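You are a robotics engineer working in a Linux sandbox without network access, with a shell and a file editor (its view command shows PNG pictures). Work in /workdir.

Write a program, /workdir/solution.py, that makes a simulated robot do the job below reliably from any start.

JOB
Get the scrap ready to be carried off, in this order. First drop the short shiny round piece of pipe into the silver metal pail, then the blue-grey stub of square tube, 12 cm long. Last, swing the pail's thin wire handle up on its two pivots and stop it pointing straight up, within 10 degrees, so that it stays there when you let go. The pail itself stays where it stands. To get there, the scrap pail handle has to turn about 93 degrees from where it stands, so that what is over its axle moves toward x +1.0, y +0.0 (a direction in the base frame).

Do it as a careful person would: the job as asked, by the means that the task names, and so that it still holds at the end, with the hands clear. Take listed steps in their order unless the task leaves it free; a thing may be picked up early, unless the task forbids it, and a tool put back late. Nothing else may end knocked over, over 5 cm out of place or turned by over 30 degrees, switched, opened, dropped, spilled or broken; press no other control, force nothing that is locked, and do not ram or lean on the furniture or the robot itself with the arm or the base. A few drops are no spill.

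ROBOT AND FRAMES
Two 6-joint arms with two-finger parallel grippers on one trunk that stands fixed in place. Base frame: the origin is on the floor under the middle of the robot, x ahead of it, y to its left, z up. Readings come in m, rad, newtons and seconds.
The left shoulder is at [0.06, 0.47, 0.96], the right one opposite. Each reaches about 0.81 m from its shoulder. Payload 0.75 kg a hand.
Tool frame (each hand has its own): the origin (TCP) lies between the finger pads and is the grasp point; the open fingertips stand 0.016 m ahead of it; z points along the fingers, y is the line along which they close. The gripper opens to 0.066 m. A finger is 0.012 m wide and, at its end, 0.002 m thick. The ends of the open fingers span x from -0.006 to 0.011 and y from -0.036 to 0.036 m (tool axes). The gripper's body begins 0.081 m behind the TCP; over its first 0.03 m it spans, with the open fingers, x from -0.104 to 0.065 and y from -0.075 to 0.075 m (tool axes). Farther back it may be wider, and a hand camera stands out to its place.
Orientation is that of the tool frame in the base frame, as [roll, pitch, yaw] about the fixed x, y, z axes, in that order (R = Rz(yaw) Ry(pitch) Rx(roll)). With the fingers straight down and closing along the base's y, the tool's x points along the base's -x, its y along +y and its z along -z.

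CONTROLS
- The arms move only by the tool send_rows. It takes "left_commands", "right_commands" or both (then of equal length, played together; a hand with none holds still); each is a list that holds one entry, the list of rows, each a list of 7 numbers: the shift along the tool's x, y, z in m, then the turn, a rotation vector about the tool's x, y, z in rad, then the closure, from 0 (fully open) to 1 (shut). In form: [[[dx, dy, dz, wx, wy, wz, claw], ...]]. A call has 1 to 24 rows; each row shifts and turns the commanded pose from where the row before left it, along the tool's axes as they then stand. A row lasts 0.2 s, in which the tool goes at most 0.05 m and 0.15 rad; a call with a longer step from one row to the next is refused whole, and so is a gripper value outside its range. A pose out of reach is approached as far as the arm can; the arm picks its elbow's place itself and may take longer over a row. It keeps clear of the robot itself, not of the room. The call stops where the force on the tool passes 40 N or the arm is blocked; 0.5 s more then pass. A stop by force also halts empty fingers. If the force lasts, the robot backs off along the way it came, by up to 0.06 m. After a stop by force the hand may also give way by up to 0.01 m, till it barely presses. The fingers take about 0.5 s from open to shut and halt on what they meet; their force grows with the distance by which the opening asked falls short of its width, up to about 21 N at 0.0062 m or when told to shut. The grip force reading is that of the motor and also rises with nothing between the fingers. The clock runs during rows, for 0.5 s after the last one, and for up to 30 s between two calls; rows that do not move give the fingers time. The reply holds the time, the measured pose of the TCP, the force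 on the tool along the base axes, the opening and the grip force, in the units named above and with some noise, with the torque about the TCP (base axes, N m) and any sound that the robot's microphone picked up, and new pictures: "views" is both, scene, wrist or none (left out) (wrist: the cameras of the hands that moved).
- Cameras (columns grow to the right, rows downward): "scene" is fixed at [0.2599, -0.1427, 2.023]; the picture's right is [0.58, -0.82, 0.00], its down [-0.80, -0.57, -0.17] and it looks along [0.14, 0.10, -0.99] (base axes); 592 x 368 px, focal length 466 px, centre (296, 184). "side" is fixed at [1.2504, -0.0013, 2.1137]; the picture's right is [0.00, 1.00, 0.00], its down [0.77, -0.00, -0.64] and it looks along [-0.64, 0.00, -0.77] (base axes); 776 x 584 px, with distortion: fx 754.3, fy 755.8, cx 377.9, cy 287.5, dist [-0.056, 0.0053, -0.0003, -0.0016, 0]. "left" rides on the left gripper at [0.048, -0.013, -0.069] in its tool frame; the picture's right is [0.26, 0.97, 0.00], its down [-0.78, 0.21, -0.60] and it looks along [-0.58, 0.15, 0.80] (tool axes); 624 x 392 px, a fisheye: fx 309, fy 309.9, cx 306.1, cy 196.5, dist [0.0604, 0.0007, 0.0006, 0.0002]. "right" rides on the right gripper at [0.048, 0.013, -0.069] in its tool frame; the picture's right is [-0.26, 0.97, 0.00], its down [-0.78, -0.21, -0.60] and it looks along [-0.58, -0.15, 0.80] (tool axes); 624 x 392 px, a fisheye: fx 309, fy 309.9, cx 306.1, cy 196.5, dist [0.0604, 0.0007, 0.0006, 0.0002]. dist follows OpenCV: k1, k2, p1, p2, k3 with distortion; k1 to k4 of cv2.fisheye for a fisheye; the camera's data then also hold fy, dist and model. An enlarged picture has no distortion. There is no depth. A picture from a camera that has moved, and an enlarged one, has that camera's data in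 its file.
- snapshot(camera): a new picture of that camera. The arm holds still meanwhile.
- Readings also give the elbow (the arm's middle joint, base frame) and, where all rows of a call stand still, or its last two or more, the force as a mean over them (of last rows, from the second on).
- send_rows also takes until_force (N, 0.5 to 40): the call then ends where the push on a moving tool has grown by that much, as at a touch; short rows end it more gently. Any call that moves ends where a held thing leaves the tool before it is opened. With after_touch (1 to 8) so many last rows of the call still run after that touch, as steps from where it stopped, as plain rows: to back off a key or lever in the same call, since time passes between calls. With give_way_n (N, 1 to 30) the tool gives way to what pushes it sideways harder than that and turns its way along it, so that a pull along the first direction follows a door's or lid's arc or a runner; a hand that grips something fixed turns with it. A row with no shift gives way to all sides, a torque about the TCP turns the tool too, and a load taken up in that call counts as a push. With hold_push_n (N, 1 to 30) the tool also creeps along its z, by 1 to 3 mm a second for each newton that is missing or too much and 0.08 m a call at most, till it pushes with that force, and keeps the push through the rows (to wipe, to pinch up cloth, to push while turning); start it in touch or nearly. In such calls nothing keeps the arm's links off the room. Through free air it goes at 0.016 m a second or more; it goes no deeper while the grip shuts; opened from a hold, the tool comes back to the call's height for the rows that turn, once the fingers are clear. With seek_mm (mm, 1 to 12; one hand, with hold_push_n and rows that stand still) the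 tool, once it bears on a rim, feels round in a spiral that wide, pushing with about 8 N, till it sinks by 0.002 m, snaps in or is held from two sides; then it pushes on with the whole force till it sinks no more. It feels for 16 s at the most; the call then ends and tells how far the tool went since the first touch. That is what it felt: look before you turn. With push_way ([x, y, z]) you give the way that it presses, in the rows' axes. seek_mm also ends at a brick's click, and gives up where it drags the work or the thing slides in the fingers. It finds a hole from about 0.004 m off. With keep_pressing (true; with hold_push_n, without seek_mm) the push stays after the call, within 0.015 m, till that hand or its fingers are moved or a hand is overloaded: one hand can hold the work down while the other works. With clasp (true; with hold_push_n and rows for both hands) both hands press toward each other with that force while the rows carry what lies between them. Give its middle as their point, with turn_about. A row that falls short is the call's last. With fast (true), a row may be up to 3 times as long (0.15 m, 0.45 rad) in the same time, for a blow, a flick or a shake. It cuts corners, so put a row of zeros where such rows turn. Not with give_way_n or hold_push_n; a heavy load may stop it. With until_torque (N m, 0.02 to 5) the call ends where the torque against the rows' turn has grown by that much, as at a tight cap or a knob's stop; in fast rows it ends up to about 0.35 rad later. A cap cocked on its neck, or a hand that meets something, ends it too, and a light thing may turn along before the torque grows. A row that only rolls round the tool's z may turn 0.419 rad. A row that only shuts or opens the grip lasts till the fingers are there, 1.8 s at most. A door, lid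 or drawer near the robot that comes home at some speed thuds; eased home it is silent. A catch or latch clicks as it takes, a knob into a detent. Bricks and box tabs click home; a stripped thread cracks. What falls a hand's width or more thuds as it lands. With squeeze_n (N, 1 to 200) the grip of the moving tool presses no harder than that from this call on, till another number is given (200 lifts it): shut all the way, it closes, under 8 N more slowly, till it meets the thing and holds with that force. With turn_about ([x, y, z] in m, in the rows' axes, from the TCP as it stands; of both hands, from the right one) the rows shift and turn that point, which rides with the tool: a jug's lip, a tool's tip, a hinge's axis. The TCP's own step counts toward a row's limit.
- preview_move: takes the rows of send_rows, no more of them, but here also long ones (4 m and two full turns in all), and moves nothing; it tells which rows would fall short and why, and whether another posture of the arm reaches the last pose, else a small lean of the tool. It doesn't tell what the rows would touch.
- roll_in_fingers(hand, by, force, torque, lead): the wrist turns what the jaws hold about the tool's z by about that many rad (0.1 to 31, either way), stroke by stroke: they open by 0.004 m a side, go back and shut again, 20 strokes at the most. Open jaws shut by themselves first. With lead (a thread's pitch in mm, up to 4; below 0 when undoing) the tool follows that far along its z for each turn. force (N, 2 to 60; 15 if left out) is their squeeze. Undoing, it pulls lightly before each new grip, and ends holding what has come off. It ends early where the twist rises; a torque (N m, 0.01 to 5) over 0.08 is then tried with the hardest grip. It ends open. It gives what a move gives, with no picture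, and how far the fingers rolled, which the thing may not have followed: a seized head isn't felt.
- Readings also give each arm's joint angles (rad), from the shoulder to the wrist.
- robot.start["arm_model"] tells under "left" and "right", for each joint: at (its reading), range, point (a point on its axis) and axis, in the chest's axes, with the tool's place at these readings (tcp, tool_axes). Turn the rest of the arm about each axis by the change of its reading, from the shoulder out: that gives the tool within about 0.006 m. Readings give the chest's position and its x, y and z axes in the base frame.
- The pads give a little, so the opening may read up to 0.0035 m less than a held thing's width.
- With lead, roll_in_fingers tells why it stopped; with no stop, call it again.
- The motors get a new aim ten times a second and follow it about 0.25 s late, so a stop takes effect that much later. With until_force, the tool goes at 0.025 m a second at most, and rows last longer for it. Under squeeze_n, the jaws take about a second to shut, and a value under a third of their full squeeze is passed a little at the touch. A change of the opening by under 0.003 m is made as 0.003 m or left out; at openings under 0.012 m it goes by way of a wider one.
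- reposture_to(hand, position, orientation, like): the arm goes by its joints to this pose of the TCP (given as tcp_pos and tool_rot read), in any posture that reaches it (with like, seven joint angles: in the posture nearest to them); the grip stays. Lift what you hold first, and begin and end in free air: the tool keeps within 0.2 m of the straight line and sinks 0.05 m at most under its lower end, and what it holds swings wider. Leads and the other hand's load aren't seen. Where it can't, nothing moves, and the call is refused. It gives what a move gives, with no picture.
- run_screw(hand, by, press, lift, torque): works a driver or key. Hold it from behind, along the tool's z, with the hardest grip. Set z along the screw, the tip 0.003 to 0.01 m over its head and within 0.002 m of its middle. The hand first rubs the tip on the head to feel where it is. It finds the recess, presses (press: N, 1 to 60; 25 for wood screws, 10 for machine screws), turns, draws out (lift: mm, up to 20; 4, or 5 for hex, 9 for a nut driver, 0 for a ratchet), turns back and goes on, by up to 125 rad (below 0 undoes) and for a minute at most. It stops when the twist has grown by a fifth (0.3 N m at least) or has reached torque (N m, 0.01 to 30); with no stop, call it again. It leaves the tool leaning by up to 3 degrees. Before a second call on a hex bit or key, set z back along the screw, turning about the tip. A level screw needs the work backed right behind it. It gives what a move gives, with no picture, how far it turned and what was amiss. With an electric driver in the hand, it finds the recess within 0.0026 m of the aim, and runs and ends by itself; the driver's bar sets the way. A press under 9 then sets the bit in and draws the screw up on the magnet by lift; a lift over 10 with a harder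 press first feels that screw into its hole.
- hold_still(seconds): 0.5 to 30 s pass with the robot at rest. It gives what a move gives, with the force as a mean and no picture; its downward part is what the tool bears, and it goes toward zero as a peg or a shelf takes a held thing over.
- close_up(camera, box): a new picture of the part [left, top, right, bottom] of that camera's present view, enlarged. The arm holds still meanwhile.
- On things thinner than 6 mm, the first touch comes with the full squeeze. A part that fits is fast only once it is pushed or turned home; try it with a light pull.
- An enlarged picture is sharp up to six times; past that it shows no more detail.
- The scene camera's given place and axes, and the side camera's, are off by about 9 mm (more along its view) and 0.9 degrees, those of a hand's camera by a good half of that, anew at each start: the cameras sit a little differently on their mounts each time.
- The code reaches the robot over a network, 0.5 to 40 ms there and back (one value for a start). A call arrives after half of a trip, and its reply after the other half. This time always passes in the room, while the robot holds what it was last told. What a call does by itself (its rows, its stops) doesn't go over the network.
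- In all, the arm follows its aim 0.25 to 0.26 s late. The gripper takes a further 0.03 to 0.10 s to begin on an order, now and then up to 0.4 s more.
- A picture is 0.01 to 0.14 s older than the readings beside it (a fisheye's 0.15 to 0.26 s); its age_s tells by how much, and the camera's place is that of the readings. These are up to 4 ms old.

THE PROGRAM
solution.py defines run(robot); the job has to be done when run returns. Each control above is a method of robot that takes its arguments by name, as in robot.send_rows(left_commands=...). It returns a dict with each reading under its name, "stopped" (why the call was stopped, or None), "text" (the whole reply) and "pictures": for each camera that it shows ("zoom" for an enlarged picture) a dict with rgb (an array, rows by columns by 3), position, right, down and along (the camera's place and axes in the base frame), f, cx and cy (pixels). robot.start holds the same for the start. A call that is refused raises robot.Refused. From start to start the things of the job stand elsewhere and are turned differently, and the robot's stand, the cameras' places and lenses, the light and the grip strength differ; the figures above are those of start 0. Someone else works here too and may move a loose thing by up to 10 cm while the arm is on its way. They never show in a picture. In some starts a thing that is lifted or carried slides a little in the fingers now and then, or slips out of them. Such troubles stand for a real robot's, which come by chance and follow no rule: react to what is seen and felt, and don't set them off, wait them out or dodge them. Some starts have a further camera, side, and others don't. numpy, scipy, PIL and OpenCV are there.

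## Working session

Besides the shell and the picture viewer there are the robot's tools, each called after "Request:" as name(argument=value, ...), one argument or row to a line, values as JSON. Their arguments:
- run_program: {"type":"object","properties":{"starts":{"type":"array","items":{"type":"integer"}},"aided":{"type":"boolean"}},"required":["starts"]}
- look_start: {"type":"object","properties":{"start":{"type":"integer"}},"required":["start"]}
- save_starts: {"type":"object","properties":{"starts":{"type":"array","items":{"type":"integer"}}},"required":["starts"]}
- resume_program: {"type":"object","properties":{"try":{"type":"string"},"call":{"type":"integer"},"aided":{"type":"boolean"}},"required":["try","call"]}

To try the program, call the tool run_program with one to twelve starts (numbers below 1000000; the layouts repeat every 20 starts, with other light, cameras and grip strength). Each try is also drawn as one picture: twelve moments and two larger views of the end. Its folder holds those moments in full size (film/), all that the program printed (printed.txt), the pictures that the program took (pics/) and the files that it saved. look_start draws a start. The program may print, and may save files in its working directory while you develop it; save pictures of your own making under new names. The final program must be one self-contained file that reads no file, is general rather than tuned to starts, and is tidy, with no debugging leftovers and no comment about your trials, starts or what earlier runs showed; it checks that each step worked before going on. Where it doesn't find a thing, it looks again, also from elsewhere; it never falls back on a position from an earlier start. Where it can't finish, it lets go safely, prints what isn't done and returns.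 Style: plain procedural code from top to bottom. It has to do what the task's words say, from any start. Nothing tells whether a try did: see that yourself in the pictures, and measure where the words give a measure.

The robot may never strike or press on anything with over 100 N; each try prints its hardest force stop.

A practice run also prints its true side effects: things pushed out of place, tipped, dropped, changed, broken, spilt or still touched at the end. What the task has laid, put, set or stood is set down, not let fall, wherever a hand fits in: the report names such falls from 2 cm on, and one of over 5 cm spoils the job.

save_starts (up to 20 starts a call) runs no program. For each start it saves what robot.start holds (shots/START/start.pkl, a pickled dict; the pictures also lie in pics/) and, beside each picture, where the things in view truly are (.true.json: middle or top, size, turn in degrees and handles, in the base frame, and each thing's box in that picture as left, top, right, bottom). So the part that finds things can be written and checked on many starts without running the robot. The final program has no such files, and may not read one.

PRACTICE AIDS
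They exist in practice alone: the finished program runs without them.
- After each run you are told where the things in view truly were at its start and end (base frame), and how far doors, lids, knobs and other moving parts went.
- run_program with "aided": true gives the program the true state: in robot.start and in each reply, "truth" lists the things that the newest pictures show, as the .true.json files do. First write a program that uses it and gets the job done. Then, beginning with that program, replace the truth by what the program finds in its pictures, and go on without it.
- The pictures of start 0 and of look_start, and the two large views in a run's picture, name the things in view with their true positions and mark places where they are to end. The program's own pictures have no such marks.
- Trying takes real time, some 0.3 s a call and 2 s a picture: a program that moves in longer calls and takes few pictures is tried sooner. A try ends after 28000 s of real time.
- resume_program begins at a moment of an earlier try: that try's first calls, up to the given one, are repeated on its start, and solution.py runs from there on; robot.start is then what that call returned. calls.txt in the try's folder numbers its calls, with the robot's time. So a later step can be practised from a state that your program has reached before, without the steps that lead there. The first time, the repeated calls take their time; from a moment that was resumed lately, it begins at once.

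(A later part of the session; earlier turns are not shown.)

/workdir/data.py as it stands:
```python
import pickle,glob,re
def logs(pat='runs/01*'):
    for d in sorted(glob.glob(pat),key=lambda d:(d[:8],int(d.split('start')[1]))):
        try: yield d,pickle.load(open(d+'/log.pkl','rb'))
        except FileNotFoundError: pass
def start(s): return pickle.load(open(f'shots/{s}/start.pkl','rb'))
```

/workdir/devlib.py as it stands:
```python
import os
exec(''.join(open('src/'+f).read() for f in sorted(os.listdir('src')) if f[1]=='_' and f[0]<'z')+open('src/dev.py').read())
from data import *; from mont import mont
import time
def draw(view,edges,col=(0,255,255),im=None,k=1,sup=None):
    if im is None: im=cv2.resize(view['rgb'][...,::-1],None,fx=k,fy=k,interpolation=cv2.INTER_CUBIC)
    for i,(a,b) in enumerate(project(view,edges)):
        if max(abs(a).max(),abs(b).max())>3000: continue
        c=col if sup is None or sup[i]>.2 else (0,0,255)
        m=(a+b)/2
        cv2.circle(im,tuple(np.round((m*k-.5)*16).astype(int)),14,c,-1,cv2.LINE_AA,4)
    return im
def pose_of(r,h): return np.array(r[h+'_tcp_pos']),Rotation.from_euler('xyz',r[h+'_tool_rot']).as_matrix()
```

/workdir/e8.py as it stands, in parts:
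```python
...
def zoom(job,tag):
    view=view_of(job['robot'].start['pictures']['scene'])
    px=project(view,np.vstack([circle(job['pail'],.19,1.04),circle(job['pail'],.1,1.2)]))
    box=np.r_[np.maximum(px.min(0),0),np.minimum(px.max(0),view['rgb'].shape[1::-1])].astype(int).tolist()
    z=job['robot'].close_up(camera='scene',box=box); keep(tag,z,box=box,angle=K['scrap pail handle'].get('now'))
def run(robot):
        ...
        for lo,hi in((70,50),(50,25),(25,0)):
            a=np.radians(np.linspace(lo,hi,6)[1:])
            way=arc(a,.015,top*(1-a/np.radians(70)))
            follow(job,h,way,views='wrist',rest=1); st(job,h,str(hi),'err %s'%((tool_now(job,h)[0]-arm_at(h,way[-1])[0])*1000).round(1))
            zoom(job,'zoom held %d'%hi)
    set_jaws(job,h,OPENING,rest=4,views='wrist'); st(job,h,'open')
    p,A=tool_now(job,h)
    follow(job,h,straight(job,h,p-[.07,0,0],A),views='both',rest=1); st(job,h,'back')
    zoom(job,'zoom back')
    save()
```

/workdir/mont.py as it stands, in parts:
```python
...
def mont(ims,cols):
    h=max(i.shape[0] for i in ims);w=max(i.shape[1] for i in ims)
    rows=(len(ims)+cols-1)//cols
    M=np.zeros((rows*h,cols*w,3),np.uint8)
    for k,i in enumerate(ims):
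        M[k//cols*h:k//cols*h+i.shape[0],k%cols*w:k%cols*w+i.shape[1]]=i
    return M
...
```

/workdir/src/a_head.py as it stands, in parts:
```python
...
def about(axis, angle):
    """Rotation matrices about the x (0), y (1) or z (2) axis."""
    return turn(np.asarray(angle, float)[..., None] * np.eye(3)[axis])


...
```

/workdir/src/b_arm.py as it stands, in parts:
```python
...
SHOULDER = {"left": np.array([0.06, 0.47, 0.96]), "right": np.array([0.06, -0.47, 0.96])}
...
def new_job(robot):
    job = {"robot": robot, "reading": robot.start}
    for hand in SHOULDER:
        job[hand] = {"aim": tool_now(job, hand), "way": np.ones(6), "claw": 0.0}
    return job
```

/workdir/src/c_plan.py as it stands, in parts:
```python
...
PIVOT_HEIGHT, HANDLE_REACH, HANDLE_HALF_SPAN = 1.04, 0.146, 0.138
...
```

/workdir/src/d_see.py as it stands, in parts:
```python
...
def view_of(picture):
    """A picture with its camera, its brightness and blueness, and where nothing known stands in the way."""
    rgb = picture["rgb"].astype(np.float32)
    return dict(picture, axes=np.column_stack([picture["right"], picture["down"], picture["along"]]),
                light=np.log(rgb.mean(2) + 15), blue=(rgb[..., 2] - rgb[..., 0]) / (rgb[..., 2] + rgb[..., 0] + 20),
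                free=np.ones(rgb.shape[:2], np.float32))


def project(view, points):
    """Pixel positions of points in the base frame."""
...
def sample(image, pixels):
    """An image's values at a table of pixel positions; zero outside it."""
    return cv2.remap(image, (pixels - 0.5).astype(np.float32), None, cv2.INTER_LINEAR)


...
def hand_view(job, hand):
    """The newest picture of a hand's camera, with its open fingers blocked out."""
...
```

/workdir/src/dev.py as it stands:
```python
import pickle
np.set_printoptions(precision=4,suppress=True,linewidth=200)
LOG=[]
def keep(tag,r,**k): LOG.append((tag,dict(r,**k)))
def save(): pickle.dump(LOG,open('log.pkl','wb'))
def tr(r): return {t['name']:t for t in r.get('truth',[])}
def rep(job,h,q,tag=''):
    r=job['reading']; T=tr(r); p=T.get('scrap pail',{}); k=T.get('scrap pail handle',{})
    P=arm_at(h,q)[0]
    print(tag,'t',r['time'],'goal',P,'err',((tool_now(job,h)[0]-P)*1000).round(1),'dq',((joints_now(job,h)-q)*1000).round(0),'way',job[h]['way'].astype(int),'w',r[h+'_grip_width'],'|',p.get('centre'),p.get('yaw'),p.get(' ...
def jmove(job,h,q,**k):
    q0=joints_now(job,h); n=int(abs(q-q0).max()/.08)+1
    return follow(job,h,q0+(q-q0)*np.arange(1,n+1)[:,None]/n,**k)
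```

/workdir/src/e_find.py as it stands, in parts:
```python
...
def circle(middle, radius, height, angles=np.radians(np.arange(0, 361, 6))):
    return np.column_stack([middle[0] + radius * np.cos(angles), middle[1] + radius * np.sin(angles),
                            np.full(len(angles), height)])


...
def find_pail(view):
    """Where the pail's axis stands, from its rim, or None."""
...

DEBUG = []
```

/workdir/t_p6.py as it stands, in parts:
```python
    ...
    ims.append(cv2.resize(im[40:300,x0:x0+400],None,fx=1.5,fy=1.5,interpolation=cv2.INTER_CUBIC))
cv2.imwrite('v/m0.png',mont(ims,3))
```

Request:
run_program(
  starts=[0,2,6,13],
  aided=true,
)

```text
start 0: the program ran to its end; ended at 37 s after 20 calls; force stops 0; side effects: none; picture: runs/012_start0/film.png
truly, at the start (base frame, m): pipe offcut middle [0.464, 0.14, 0.821], turned -161.0 degrees; scrap pail middle [0.57, -0.05, 0.93], turned -90.0 degrees; marked tube stub middle [0.43, -0.29, 0.812], turned -90.0 degrees; scrap pail handle middle [0.477, -0.05, 1.035], turned to 93.0 degrees (shut 93.0, open -93.0); lid middle [0.5, 0.57, 0.919], turned -90.0 degrees; paint brush middle [0.37, 0.55, 0.808], turned -88.0 degrees; primer tin middle [0.5, 0.57, 0.858], turned -90.0 degrees; rag middle [0.492, 0.356, 0.804], its own corners [[0.367, 0.447, 0.802], [0.403, 0.231, 0.804], [0.618, 0.269, 0.803], [0.584, 0.479, 0.803]], 100% lying open
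truly, at the end (base frame, m): pipe offcut middle [0.464, 0.14, 0.821], turned -161.0 degrees; scrap pail middle [0.568, -0.049, 0.93], turned -89.0 degrees; marked tube stub middle [0.43, -0.29, 0.812], turned -90.0 degrees; scrap pail handle middle [0.571, -0.049, 1.133], turned to -1.6 degrees (shut 93.0, open -93.0); lid middle [0.5, 0.57, 0.919], turned -90.0 degrees; paint brush middle [0.37, 0.55, 0.808], turned -88.0 degrees; primer tin middle [0.5, 0.57, 0.858], turned -90.0 degrees; rag middle [0.492, 0.356, 0.804], its own corners [[0.367, 0.447, 0.802], [0.403, 0.231, 0.804], [0.618, 0.269, 0.803], [0.584, 0.479, 0.803]], 100% lying open
truly, parts that move: scrap pail handle turns from 93 (shut) to -93 (open) degrees: 93 at the start, -1.6 to 93 on the way, -1.6 at the end
look0 t 6.7 w 0.066 F [0.3, -3.3, 3.1] tip [261.8   5.5   1.8] was [239.5  -2.4  12.5] True [0.58 0.66 0.68 0.6  0.68 0.58 0.64 0.34 0.  ] | pail [0. 0. 0.] -90.0 0 handle 93.0 
look1 t 11.5 w 0.066 F [-5.4, -15.6, -0.5] tip [185.5  -6.4  18.8] was [185.5  -1.9  14. ] True [0.64 0.69 0.68 0.61 0.66 0.51 0.6  0.26 0.  ] | pail [0. 0. 0.] -90.0 0 handle 93.0 
look2 t 13.4 w 0.066 F [-6.9, -12.4, 0.8] tip [157.5  -0.7  15. ] was [157.9  -0.8  12.2] True [0.65 0.7  0.68 0.62 0.69 0.56 0.61 0.23 0.  ] | pail [0. 0. 0.] -90.0 0 handle 93.0 
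   before settle [140.6  -1.7  14.6] [-1.  1. -1. -1. -1.  1.] [-1. -4. 10. -4. -1. -5.]
look3 t 15.0 w 0.066 F [-8.1, -16.0, 0.8] tip [140.2  -1.6  15.2] was [140.6  -1.7  14.6] True [0.62 0.71 0.67 0.66 0.7  0.53 0.64 0.19 0.  ] | pail [0. 0. 0.] -90.0 0 handle 93.0 
shut t 21.4 w 0.004 F [-5.2, -10.2, 1.0]  | pail [0. 0. 0.] -90.0 0 handle 83.9 
a0 84.1297425390146 d0 0.005685894561708343
70 t 22.7 w 0.0045 F [-1.5, 0.1, -9.8]  | pail [0. 0. 0.] -90.0 0 handle 70.7 
70 open t 24.4 w 0.0165 F [-0.4, 5.1, -7.4]  | pail [0. 0. 0.] -90.0 0 handle 72.4 
70 in t 25.9 w 0.0165 F [-8.9, -16.8, -0.6]  | pail [0. 0. 0.] -90.0 0 handle 73.0 
70 shut t 28.1 w 0.0022 F [-2.9, -2.9, 1.1]  | pail [0. 0. 0.] -90.0 0 handle 69.7 
yaw 5.0 [0.38 0.   0.   0.   0.   0.   0.04 0.13]
50 t 30.0 w 0.0025 F [-0.8, -1.9, -10.8] err [ 0.1 -0.7 -4.2] | pail [0. 0. 0.] -90.0 0 handle 50.1 
25 t 31.7 w 0.003 F [-10.2, -15.3, -4.0] err [ 0.8 -1.5 -4.7] | pail [-2.  1.  0.] -89.0 0 handle 24.0 
0 t 33.4 w 0.0032 F [-17.6, -22.5, -9.2] err [ 1.8 -0.8 -7.5] | pail [-2.  1.  0.] -89.0 0 handle -1.6 
open t 35.2 w 0.066 F [-5.5, -7.0, -1.3]  | pail [-2.  1.  0.] -89.0 0 handle -1.6 
back t 36.7 w 0.066 F [13.8, 21.7, 3.1]  | pail [-2.  1.  0.] -89.0 0 handle -1.6

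start 2: the program ran to its end; ended at 35 s after 20 calls; force stops 0; side effects: none; picture: runs/012_start2/film.png
truly, at the start (base frame, m): pipe offcut middle [0.353, 0.315, 0.821], turned 135.0 degrees; scrap pail middle [0.52, 0.1, 0.93], turned -90.0 degrees; marked tube stub middle [0.38, -0.14, 0.812], turned -90.0 degrees; scrap pail handle middle [0.427, 0.1, 1.035], turned to 93.0 degrees (shut 93.0, open -93.0); lid middle [0.45, 0.72, 0.919], turned -90.0 degrees; rag middle [0.442, 0.506, 0.804], its own corners [[0.317, 0.597, 0.802], [0.353, 0.381, 0.804], [0.568, 0.419, 0.803], [0.534, 0.629, 0.803]], 100% lying open; paint brush middle [0.32, 0.7, 0.808], turned -88.0 degrees; primer tin middle [0.45, 0.72, 0.858], turned -90.0 degrees
truly, at the end (base frame, m): pipe offcut middle [0.353, 0.315, 0.821], turned 135.0 degrees; scrap pail middle [0.519, 0.1, 0.93], turned -90.0 degrees; marked tube stub middle [0.38, -0.14, 0.812], turned -90.0 degrees; scrap pail handle middle [0.519, 0.1, 1.133], turned to 0.4 degrees (shut 93.0, open -93.0)
truly, parts that move: scrap pail handle turns from 93 (shut) to -93 (open) degrees: 93 at the start, 0.4 to 93 on the way, 0.4 at the end
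look0 t 6.5 w 0.0659 F [0.0, 0.1, 6.0] tip [202.6  33.9  17.4] was [237.6   0.9  15.1] True [0.26 0.49 0.54 0.55 0.63 0.59 0.63 0.   0.07] | pail [0. 0. 0.] -90.0 0 handle 93.0 
look1 t 10.1 w 0.0659 F [-2.8, 13.7, 1.6] tip [183.3   6.6  15. ] was [183.9   2.3  15.1] True [0.29 0.53 0.59 0.64 0.69 0.64 0.68 0.   0.36] | pail [0. 0. 0.] -90.0 0 handle 93.0 
look2 t 12.1 w 0.0659 F [-4.9, 13.7, 2.1] tip [158.4  -0.   14.6] was [158.2   2.3  15.2] True [0.32 0.54 0.59 0.65 0.68 0.62 0.66 0.   0.21] | pail [0. 0. 0.] -90.0 0 handle 93.0 
   before settle [139.9   2.7  15.3] [ 1.  1. -1.  1. -1. -1.] [ 2. -1.  6.  5.  8. -2.]
look3 t 13.7 w 0.0659 F [-4.6, 13.1, 1.1] tip [140.   4.  15.] was [139.9   2.7  15.3] True [0.43 0.51 0.55 0.65 0.67 0.58 0.65 0.   0.39] | pail [0. 0. 0.] -90.0 0 handle 93.0 
shut t 20.0 w 0.004 F [-2.2, 10.1, 1.4]  | pail [0. 0. 0.] -90.0 0 handle 84.0 
a0 84.32513852618104 d0 0.005860745445161353
70 t 21.9 w 0.0043 F [-0.8, -2.6, -9.6]  | pail [0. 0. 0.] -90.0 0 handle 71.7 
70 open t 23.0 w 0.0166 F [-0.6, -5.5, -7.3]  | pail [0. 0. 0.] -90.0 0 handle 73.8 
70 in t 23.9 w 0.0162 F [-2.3, 0.0, -7.7]  | pail [0. 0. 0.] -90.0 0 handle 73.2 
70 shut t 26.1 w 0.0025 F [1.5, 0.8, 0.2]  | pail [0. 0. 0.] -90.0 0 handle 69.6 
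yaw 0.0 [0.   0.   0.   0.   0.   0.   0.   0.08]
50 t 27.8 w 0.0029 F [-1.9, -1.7, -7.3] err [-1.6 -0.3 -1.4] | pail [ 0. -1.  0.] -90.0 0 handle 51.1 
25 t 29.6 w 0.0036 F [-9.3, 13.9, -2.5] err [-1.4  1.   1.3] | pail [-1.  0.  0.] -90.0 0 handle 25.6 
0 t 31.3 w 0.0036 F [-11.1, 14.8, -3.3] err [-0.5  0.6  2.3] | pail [-1.  0.  0.] -90.0 0 handle 0.4 
open t 33.1 w 0.0655 F [-7.0, 10.1, -2.1]  | pail [-1.  0.  0.] -90.0 0 handle 0.4 
back t 34.6 w 0.0655 F [10.0, -18.0, 1.3]  | pail [-1.  0.  0.] -90.0 0 handle 0.4

start 6: the program ran to its end; ended at 38 s after 21 calls; force stops 0; side effects: none; picture: runs/012_start6/film.png
truly, at the start (base frame, m): pipe offcut middle [0.268, 0.226, 0.821], turned -6.0 degrees; scrap pail middle [0.47, 0.0, 0.93], turned -90.0 degrees; marked tube stub middle [0.33, -0.24, 0.812], turned -90.0 degrees; scrap pail handle middle [0.377, 0.0, 1.035], turned to 93.0 degrees (shut 93.0, open -93.0); lid middle [0.4, 0.62, 0.919], turned -90.0 degrees; primer tin middle [0.4, 0.62, 0.858], turned -90.0 degrees; rag middle [0.392, 0.406, 0.804], its own corners [[0.267, 0.497, 0.802], [0.303, 0.281, 0.804], [0.518, 0.319, 0.803], [0.484, 0.529, 0.803]], 100% lying open; paint brush middle [0.27, 0.6, 0.808], turned -88.0 degrees; wire brush middle [0.56, 0.6, 0.82], turned -87.0 degrees
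truly, at the end (base frame, m): pipe offcut middle [0.268, 0.226, 0.821], turned -6.0 degrees; scrap pail middle [0.47, 0.0, 0.93], turned -90.0 degrees; marked tube stub middle [0.33, -0.24, 0.812], turned -90.0 degrees; scrap pail handle middle [0.468, 0.0, 1.133], turned to 1.2 degrees (shut 93.0, open -93.0); lid middle [0.4, 0.62, 0.919], turned -90.0 degrees; primer tin middle [0.4, 0.62, 0.858], turned -90.0 degrees; rag middle [0.392, 0.406, 0.804], its own corners [[0.267, 0.497, 0.802], [0.303, 0.281, 0.804], [0.518, 0.319, 0.803], [0.484, 0.529, 0.803]], 100% lying open; paint brush middle [0.27, 0.6, 0.808], turned -88.0 degrees; wire brush middle [0.56, 0.6, 0.82], turned -87.0 degrees
truly, parts that move: scrap pail handle turns from 93 (shut) to -93 (open) degrees: 93 at the start, 1.2 to 93 on the way, 1.2 at the end
look0 t 7.1 w 0.0661 F [0.6, -13.1, 1.7] tip [243.8 -32.   12.8] was [238.9  -1.8  13.9] True [0.42 0.62 0.65 0.53 0.64 0.63 0.68 0.26 0.  ] | pail [0. 0. 0.] -90.0 0 handle 93.0 
look1 t 11.3 w 0.0661 F [-1.2, -19.1, -0.1] tip [187.6   0.3  15.1] was [185.8  -1.8  13.8] True [0.5  0.68 0.68 0.59 0.63 0.52 0.57 0.3  0.  ] | pail [0. 0. 0.] -90.0 0 handle 93.0 
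look2 t 13.3 w 0.0661 F [-2.0, -12.4, 1.0] tip [157.9   1.2  13.5] was [158.1  -1.   13.7] True [0.52 0.68 0.66 0.61 0.63 0.5  0.58 0.29 0.  ] | pail [0. 0. 0.] -90.0 0 handle 93.0 
   before settle [139.4  -1.2  12.3] [-1. -1.  1. -1. -1.  1.] [-2.  2.  7. -1. -2. -4.]
look3 t 15.1 w 0.0661 F [1.4, 22.3, -3.9] tip [138.4   1.1  12.2] was [139.4  -1.2  12.3] True [0.51 0.66 0.66 0.61 0.62 0.53 0.61 0.22 0.  ] | pail [0. 0. 0.] -90.0 0 handle 93.0 
   before settle [139.3  -1.3  12.3] [ 1. -1.  1. -1.  1.  1.] [-2.  3.  5. -1.  1. -5.]
look4 t 16.2 w 0.0661 F [3.2, 22.3, -3.4] tip [139.   -0.4  12.1] was [139.3  -1.3  12.3] True [0.52 0.66 0.67 0.6  0.62 0.54 0.62 0.18 0.  ] | pail [0. 0. 0.] -90.0 0 handle 93.0 
shut t 22.6 w 0.0038 F [1.3, 17.7, -0.4]  | pail [0. 0. 0.] -90.0 0 handle 84.8 
a0 85.06047224192014 d0 0.005801892085988192
70 t 24.5 w 0.0042 F [-0.6, -0.8, -8.2]  | pail [0. 0. 0.] -90.0 0 handle 71.9 
70 open t 25.8 w 0.0164 F [-1.3, 1.0, -7.7]  | pail [0. 0. 0.] -90.0 0 handle 74.3 
70 in t 26.8 w 0.0164 F [-1.3, -4.6, -7.0]  | pail [0. 0. 0.] -90.0 0 handle 72.7 
70 shut t 28.9 w 0.0024 F [0.6, 4.6, -0.4]  | pail [0. 0. 0.] -90.0 0 handle 69.0 
yaw 5.0 [0.41 0.   0.   0.   0.   0.   0.   0.  ]
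50 t 30.6 w 0.0032 F [-1.6, 1.4, -9.1] err [-3.9  0.6 -3.5] | pail [0. 0. 0.] -90.0 0 handle 52.1 
25 t 32.4 w 0.0038 F [-6.1, -12.4, -1.8] err [-0.9  0.4  0.8] | pail [0. 0. 0.] -90.0 0 handle 25.5 
0 t 34.2 w 0.0035 F [-11.4, -21.1, -4.7] err [-2.7  0.7  2.1] | pail [0. 0. 0.] -90.0 0 handle 1.3 
open t 36.0 w 0.0661 F [-3.4, -7.3, 0.1]  | pail [0. 0. 0.] -90.0 0 handle 1.2 
back t 37.7 w 0.0661 F [7.7, 25.2, 3.2]  | pail [0. 0. 0.] -90.0 0 handle 1.2

start 13: the program ran to its end; ended at 37 s after 20 calls; force stops 0; side effects: none; picture: runs/012_start13/film.png
truly, at the start (base frame, m): pipe offcut middle [0.377, 0.124, 0.821], turned 4.0 degrees; scrap pail middle [0.57, -0.05, 0.93], turned -90.0 degrees; marked tube stub middle [0.43, -0.29, 0.812], turned -90.0 degrees; scrap pail handle middle [0.477, -0.05, 1.035], turned to 93.0 degrees (shut 93.0, open -93.0); lid middle [0.5, 0.57, 0.919], turned -90.0 degrees; paint brush middle [0.37, 0.55, 0.808], turned -88.0 degrees; primer tin middle [0.5, 0.57, 0.858], turned -90.0 degrees; rag middle [0.492, 0.356, 0.804], its own corners [[0.367, 0.447, 0.802], [0.403, 0.231, 0.804], [0.618, 0.269, 0.803], [0.584, 0.479, 0.803]], 100% lying open
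truly, at the end (base frame, m): pipe offcut middle [0.377, 0.124, 0.821], turned 4.0 degrees; scrap pail middle [0.569, -0.051, 0.93], turned -89.0 degrees; marked tube stub middle [0.43, -0.29, 0.812], turned -90.0 degrees; scrap pail handle middle [0.565, -0.051, 1.133], turned to 2.0 degrees (shut 93.0, open -93.0); lid middle [0.5, 0.57, 0.919], turned -90.0 degrees; paint brush middle [0.37, 0.55, 0.808], turned -88.0 degrees; primer tin middle [0.5, 0.57, 0.858], turned -90.0 degrees; rag middle [0.492, 0.356, 0.804], its own corners [[0.367, 0.447, 0.802], [0.403, 0.231, 0.804], [0.618, 0.269, 0.803], [0.584, 0.479, 0.803]], 100% lying open
truly, parts that move: scrap pail handle turns from 93 (shut) to -93 (open) degrees: 93 at the start, 2 to 93 on the way, 2 at the end
look0 t 6.5 w 0.066 F [-1.1, -1.1, 4.9] tip [269.2  26.2  24.7] was [240.   -4.2  15.4] True [0.57 0.68 0.72 0.64 0.68 0.59 0.65 0.27 0.  ] | pail [0. 0. 0.] -90.0 0 handle 93.0 
look1 t 11.8 w 0.066 F [1.1, 10.7, -5.8] tip [187.6  -3.9   6.9] was [186.5  -2.5  11.9] True [0.66 0.69 0.72 0.65 0.71 0.6  0.68 0.32 0.  ] | pail [0. 0. 0.] -90.0 0 handle 93.0 
look2 t 14.2 w 0.066 F [-6.9, -12.9, 1.4] tip [159.   -2.3  13.5] was [159.6  -1.2  14.4] True [0.66 0.72 0.72 0.68 0.72 0.63 0.69 0.2  0.  ] | pail [0. 0. 0.] -90.0 0 handle 93.0 
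   before settle [140.8  -1.9  15.9] [-1.  1. -1. -1. -1. -1.] [ -1.  -4.  10. -10.   4.  -4.]
look3 t 15.9 w 0.066 F [-7.5, -12.8, 1.7] tip [140.7  -3.1  14.8] was [140.8  -1.9  15.9] True [0.66 0.73 0.71 0.7  0.72 0.61 0.7  0.24 0.  ] | pail [0. 0. 0.] -90.0 0 handle 93.0 
shut t 22.3 w 0.004 F [-3.4, -7.6, 2.2]  | pail [0. 0. 0.] -90.0 0 handle 84.2 
a0 84.40376658849858 d0 0.005412493148590963
70 t 23.6 w 0.0047 F [0.8, 3.8, -9.9]  | pail [0. 0. 0.] -90.0 0 handle 71.3 
70 open t 24.8 w 0.0158 F [-0.9, 2.4, -8.9]  | pail [0. 0. 0.] -90.0 0 handle 72.8 
70 in t 26.3 w 0.0158 F [-7.8, -13.1, 0.7]  | pail [0. 0. 0.] -90.0 0 handle 72.0 
70 shut t 28.4 w 0.003 F [-6.1, -12.2, 0.3]  | pail [0. 0. 0.] -90.0 0 handle 69.7 
yaw 0.0 [0.   0.   0.   0.   0.   0.01 0.12 1.81]
50 t 30.2 w 0.0035 F [-0.7, 4.7, -9.4] err [-3.4  0.9 -5.2] | pail [-1. -1.  0.] -89.0 0 handle 51.9 
25 t 31.9 w 0.0045 F [-11.3, -14.7, -5.2] err [-3.4  1.7 -3.4] | pail [-1. -1.  0.] -89.0 0 handle 26.2 
0 t 33.7 w 0.0045 F [-14.7, -15.9, -5.2] err [-4.7  3.7 -1.5] | pail [-1. -1.  0.] -89.0 0 handle 2.0 
open t 35.5 w 0.066 F [-4.4, -4.5, 1.5]  | pail [-1. -1.  0.] -89.0 0 handle 2.0 
back t 37.2 w 0.066 F [12.9, 17.6, 2.1]  | pail [-1. -1.  0.] -89.0 0 handle 2.0
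```

```bash
cd /workdir && cat > t_z0.py <<'E'
from devlib import *
ims=[]
for d,L in logs('runs/012*'):
    for t,r in L:
        if t in('zoom0','zoom held 25','zoom held 0','zoom back'):
            p=r['pictures']['zoom']; im=p['rgb'][...,::-1].copy(); 
            if t=='zoom0': print(im.shape,r['box'],{k:v for k,v in p.items() if k!='rgb'})
            im=cv2.resize(im,(480,480*im.shape[0]//im.shape[1]),interpolation=cv2.INTER_AREA)
            cv2.putText(im,d[9:]+t+' %s'%r['angle'],(5,20),0,.6,(0,255,255),2); ims.append(im)
cv2.imwrite('v/m0.png',mont(ims,4))
E
python t_z0.py
```

```text
(368, 592, 3) [249, 45, 423, 213] {'position': array([ 0.2599, -0.1427,  2.023 ]), 'right': array([ 0.5781, -0.816 ,  0.    ]), 'down': array([-0.8041, -0.5697, -0.1698]), 'along': array([ 0.1385,  0.0981, -0.9855]), 'f': 1021.6, 'cx': 208.4, 'cy': 304.5, 'age_s': 0.064}
(368, 592, 3) [257, 169, 431, 344] {'position': array([0.4649, 0.0344, 2.0356]), 'right': array([0.3962, 0.9182, 0.    ]), 'down': array([ 0.9125, -0.3937, -0.1112]), 'along': array([-0.1021,  0.044 , -0.9938]), 'f': 946.1, 'cx': 195.1, 'cy': 31.5, 'age_s': 0.023}
(368, 592, 3) [234, 82, 373, 213] {'position': array([-0.0287, -0.0752,  2.3335]), 'right': array([ 0.1956, -0.9807,  0.    ]), 'down': array([-0.9411, -0.1877, -0.2814]), 'along': array([ 0.276 ,  0.055 , -0.9596]), 'f': 1420.1, 'cx': 274.9, 'cy': 286.5, 'age_s': 0.108}
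(368, 592, 3) [156, 172, 351, 368] {'position': array([0.5447, 0.0414, 2.0391]), 'right': array([-0.4556,  0.8902,  0.    ]), 'down': array([ 0.8725,  0.4466, -0.1982]), 'along': array([-0.1765, -0.0903, -0.9802]), 'f': 949.2, 'cx': 375.8, 'cy': 22.5, 'age_s': 0.11}
```

View /workdir/v/m0.png

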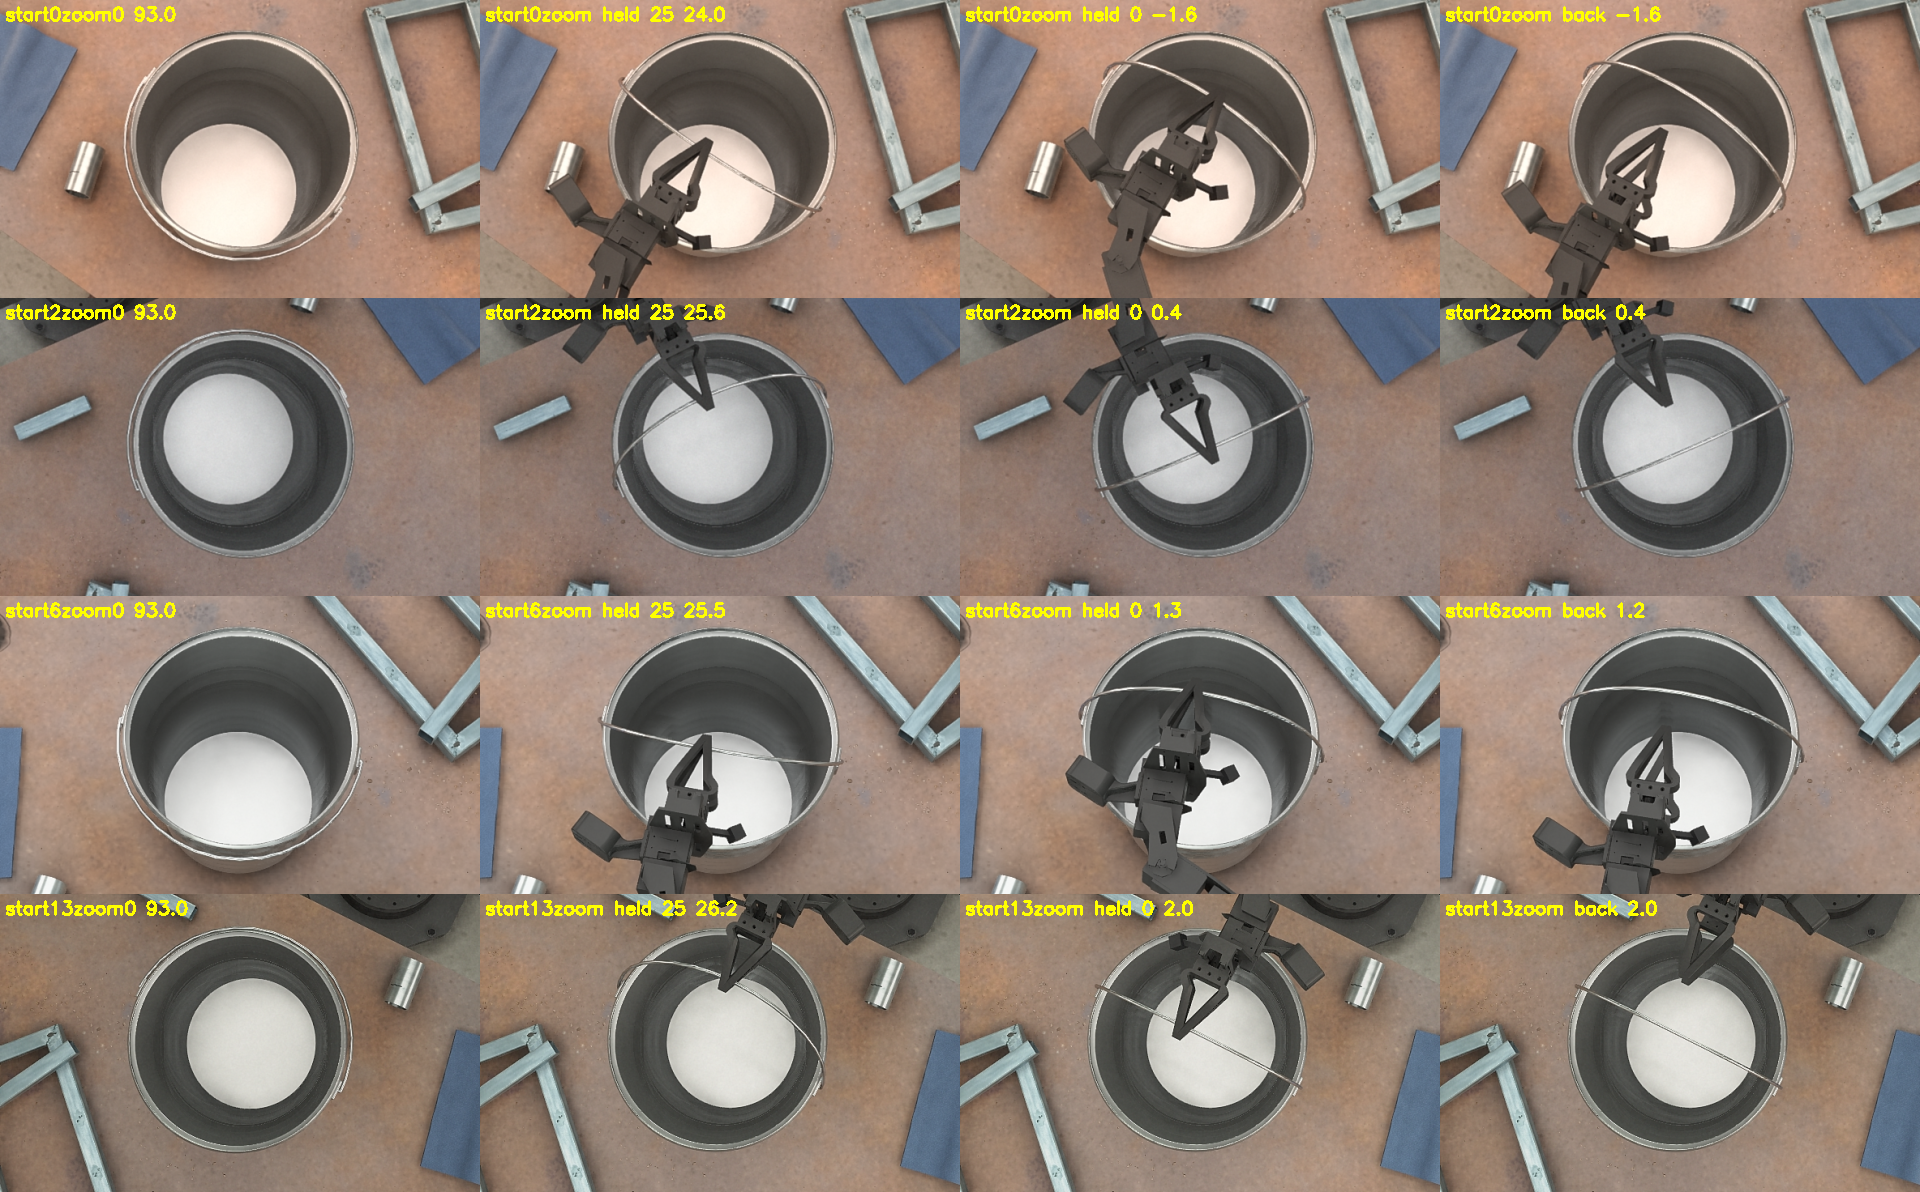

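```bash
cd /workdir && python - <<'E'
s=open('src/e_find.py').read()
s=s.replace("\n\nDEBUG = []\n",'''

def wire_points(hinge, angles, yaws):
    """Points along the top of the handle, for several leans toward the robot and turns of the pail."""
    along = np.radians(np.arange(-60, 61, 2))
    wire = HANDLE_REACH * np.column_stack([0 * along, np.sin(along), np.cos(along)])
    return hinge + wire @ np.swapaxes(about(2, yaws) @ about(1, -angles), -1, -2)


def handle_angle(view, pail):
    """How far the raised handle leans toward the robot, or None where no wire shows over the pail's mouth."""
    angles, yaws = np.radians(np.mgrid[-45:45:0.4, -10:10:0.7]).reshape(2, -1)
    wire = wire_points(np.append(pail, PIVOT_HEIGHT), angles, yaws)
    light = cv2.GaussianBlur(view["light"], (0, 0), 1.0)
    on, near, far = (sample(light, project(view, wire + [aside, 0, 0])) for aside in (0, -0.006, 0.006))
    line = np.maximum(on - np.maximum(near, far), np.minimum(near, far) - on)
    marks = np.clip(line / 0.15, 0, 1).mean(1)
    DEBUG[:] = [marks.max(), np.degrees(yaws[np.argmax(marks)])]
    return angles[np.argmax(marks)] if marks.max() > 0.4 else None


DEBUG = []
''')
open('src/e_find.py','w').write(s)
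E
cat > t_z1.py <<'E'
from devlib import *
for d,L in logs(os.sys.argv[1]):
    for t,r in L:
        if t.startswith('zoom'):
            v=view_of(r['pictures']['zoom']); t0=time.time()
            p=find_pail(v); a=handle_angle(v,p) if p is not None else None
            print(d[9:],t,r.get('angle'),p,None if a is None else np.degrees(a).round(1),np.round(DEBUG,2),'%.1f'%(time.time()-t0))
E
python t_z1.py 'runs/012*'
cat > t_o0.py <<'E'
from devlib import *
ims=[]
for d,L in list(logs('runs/011*'))[:6]:
    job=new_job(type('R',(),{'start':L[0][1]}))
    for h in SHOULDER: hand_view(job,h)
    P=np.array(tr(L[0][1])['scrap pail']['centre'][:2])
    for t,r in L:
        if t.endswith('over'):
            job['reading']=r; v=hand_view(job,r['hand'])
            c=circle(P,.133,1.058); ims.append(draw(v,np.stack([c[:-1],c[1:]],1)))
cv2.imwrite('v/m0.png',mont(ims,3))
E
python t_o0.py
```

```text
start0 zoom0 93.0 [ 0.5527 -0.0434] -36.6 [0.65 9.6 ] 0.2
start0 zoom held 50 50.1 [ 0.5532 -0.0427] -36.6 [0.65 7.5 ] 0.1
start0 zoom held 25 24.0 [ 0.551  -0.0446] 21.4 [0.73 0.5 ] 0.1
start0 zoom held 0 -1.6 [ 0.5511 -0.0437] -4.2 [0.92 0.5 ] 0.1
start0 zoom back -1.6 [ 0.552  -0.0459] -3.8 [ 0.97 -0.2 ] 0.1
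start2 zoom0 93.0 [0.5479 0.1154] None [0.3 6.1] 0.1
start2 zoom held 50 51.1 [0.5463 0.1135] None [0.31 0.5 ] 0.1
start2 zoom held 25 25.6 [0.5454 0.1168] 25.4 [ 0.73 -0.9 ] 0.1
start2 zoom held 0 0.4 [0.5463 0.1129] 1.8 [ 0.84 -0.2 ] 0.1
start2 zoom back 0.4 [0.5445 0.1149] -0.6 [ 0.82 -0.2 ] 0.1
start6 zoom0 93.0 [ 0.4507 -0.0008] -35.4 [0.74 6.1 ] 0.1
start6 zoom held 50 52.1 [0.4538 0.0011] -32.6 [0.73 8.9 ] 0.1
start6 zoom held 25 25.5 [ 0.4502 -0.0022] -35.4 [0.75 4.  ] 0.1
start6 zoom held 0 1.3 [ 0.4559 -0.0022] 0.6 [ 0.9 -0.2] 0.1
start6 zoom back 1.2 [ 0.451  -0.0016] -1.8 [0.94 0.5 ] 0.1
start13 zoom0 93.0 [ 0.5517 -0.0495] None [ 0.27 -0.9 ] 0.1
start13 zoom held 50 51.9 [ 0.5501 -0.053 ] None [ 0.33 -0.2 ] 0.1
start13 zoom held 25 26.2 [ 0.55   -0.0474] 25.4 [ 0.72 -0.2 ] 0.1
start13 zoom held 0 2.0 [ 0.5473 -0.0521] 0.6 [0.92 1.2 ] 0.1
start13 zoom back 2.0 [ 0.5477 -0.0501] 0.2 [0.98 0.5 ] 0.1
```

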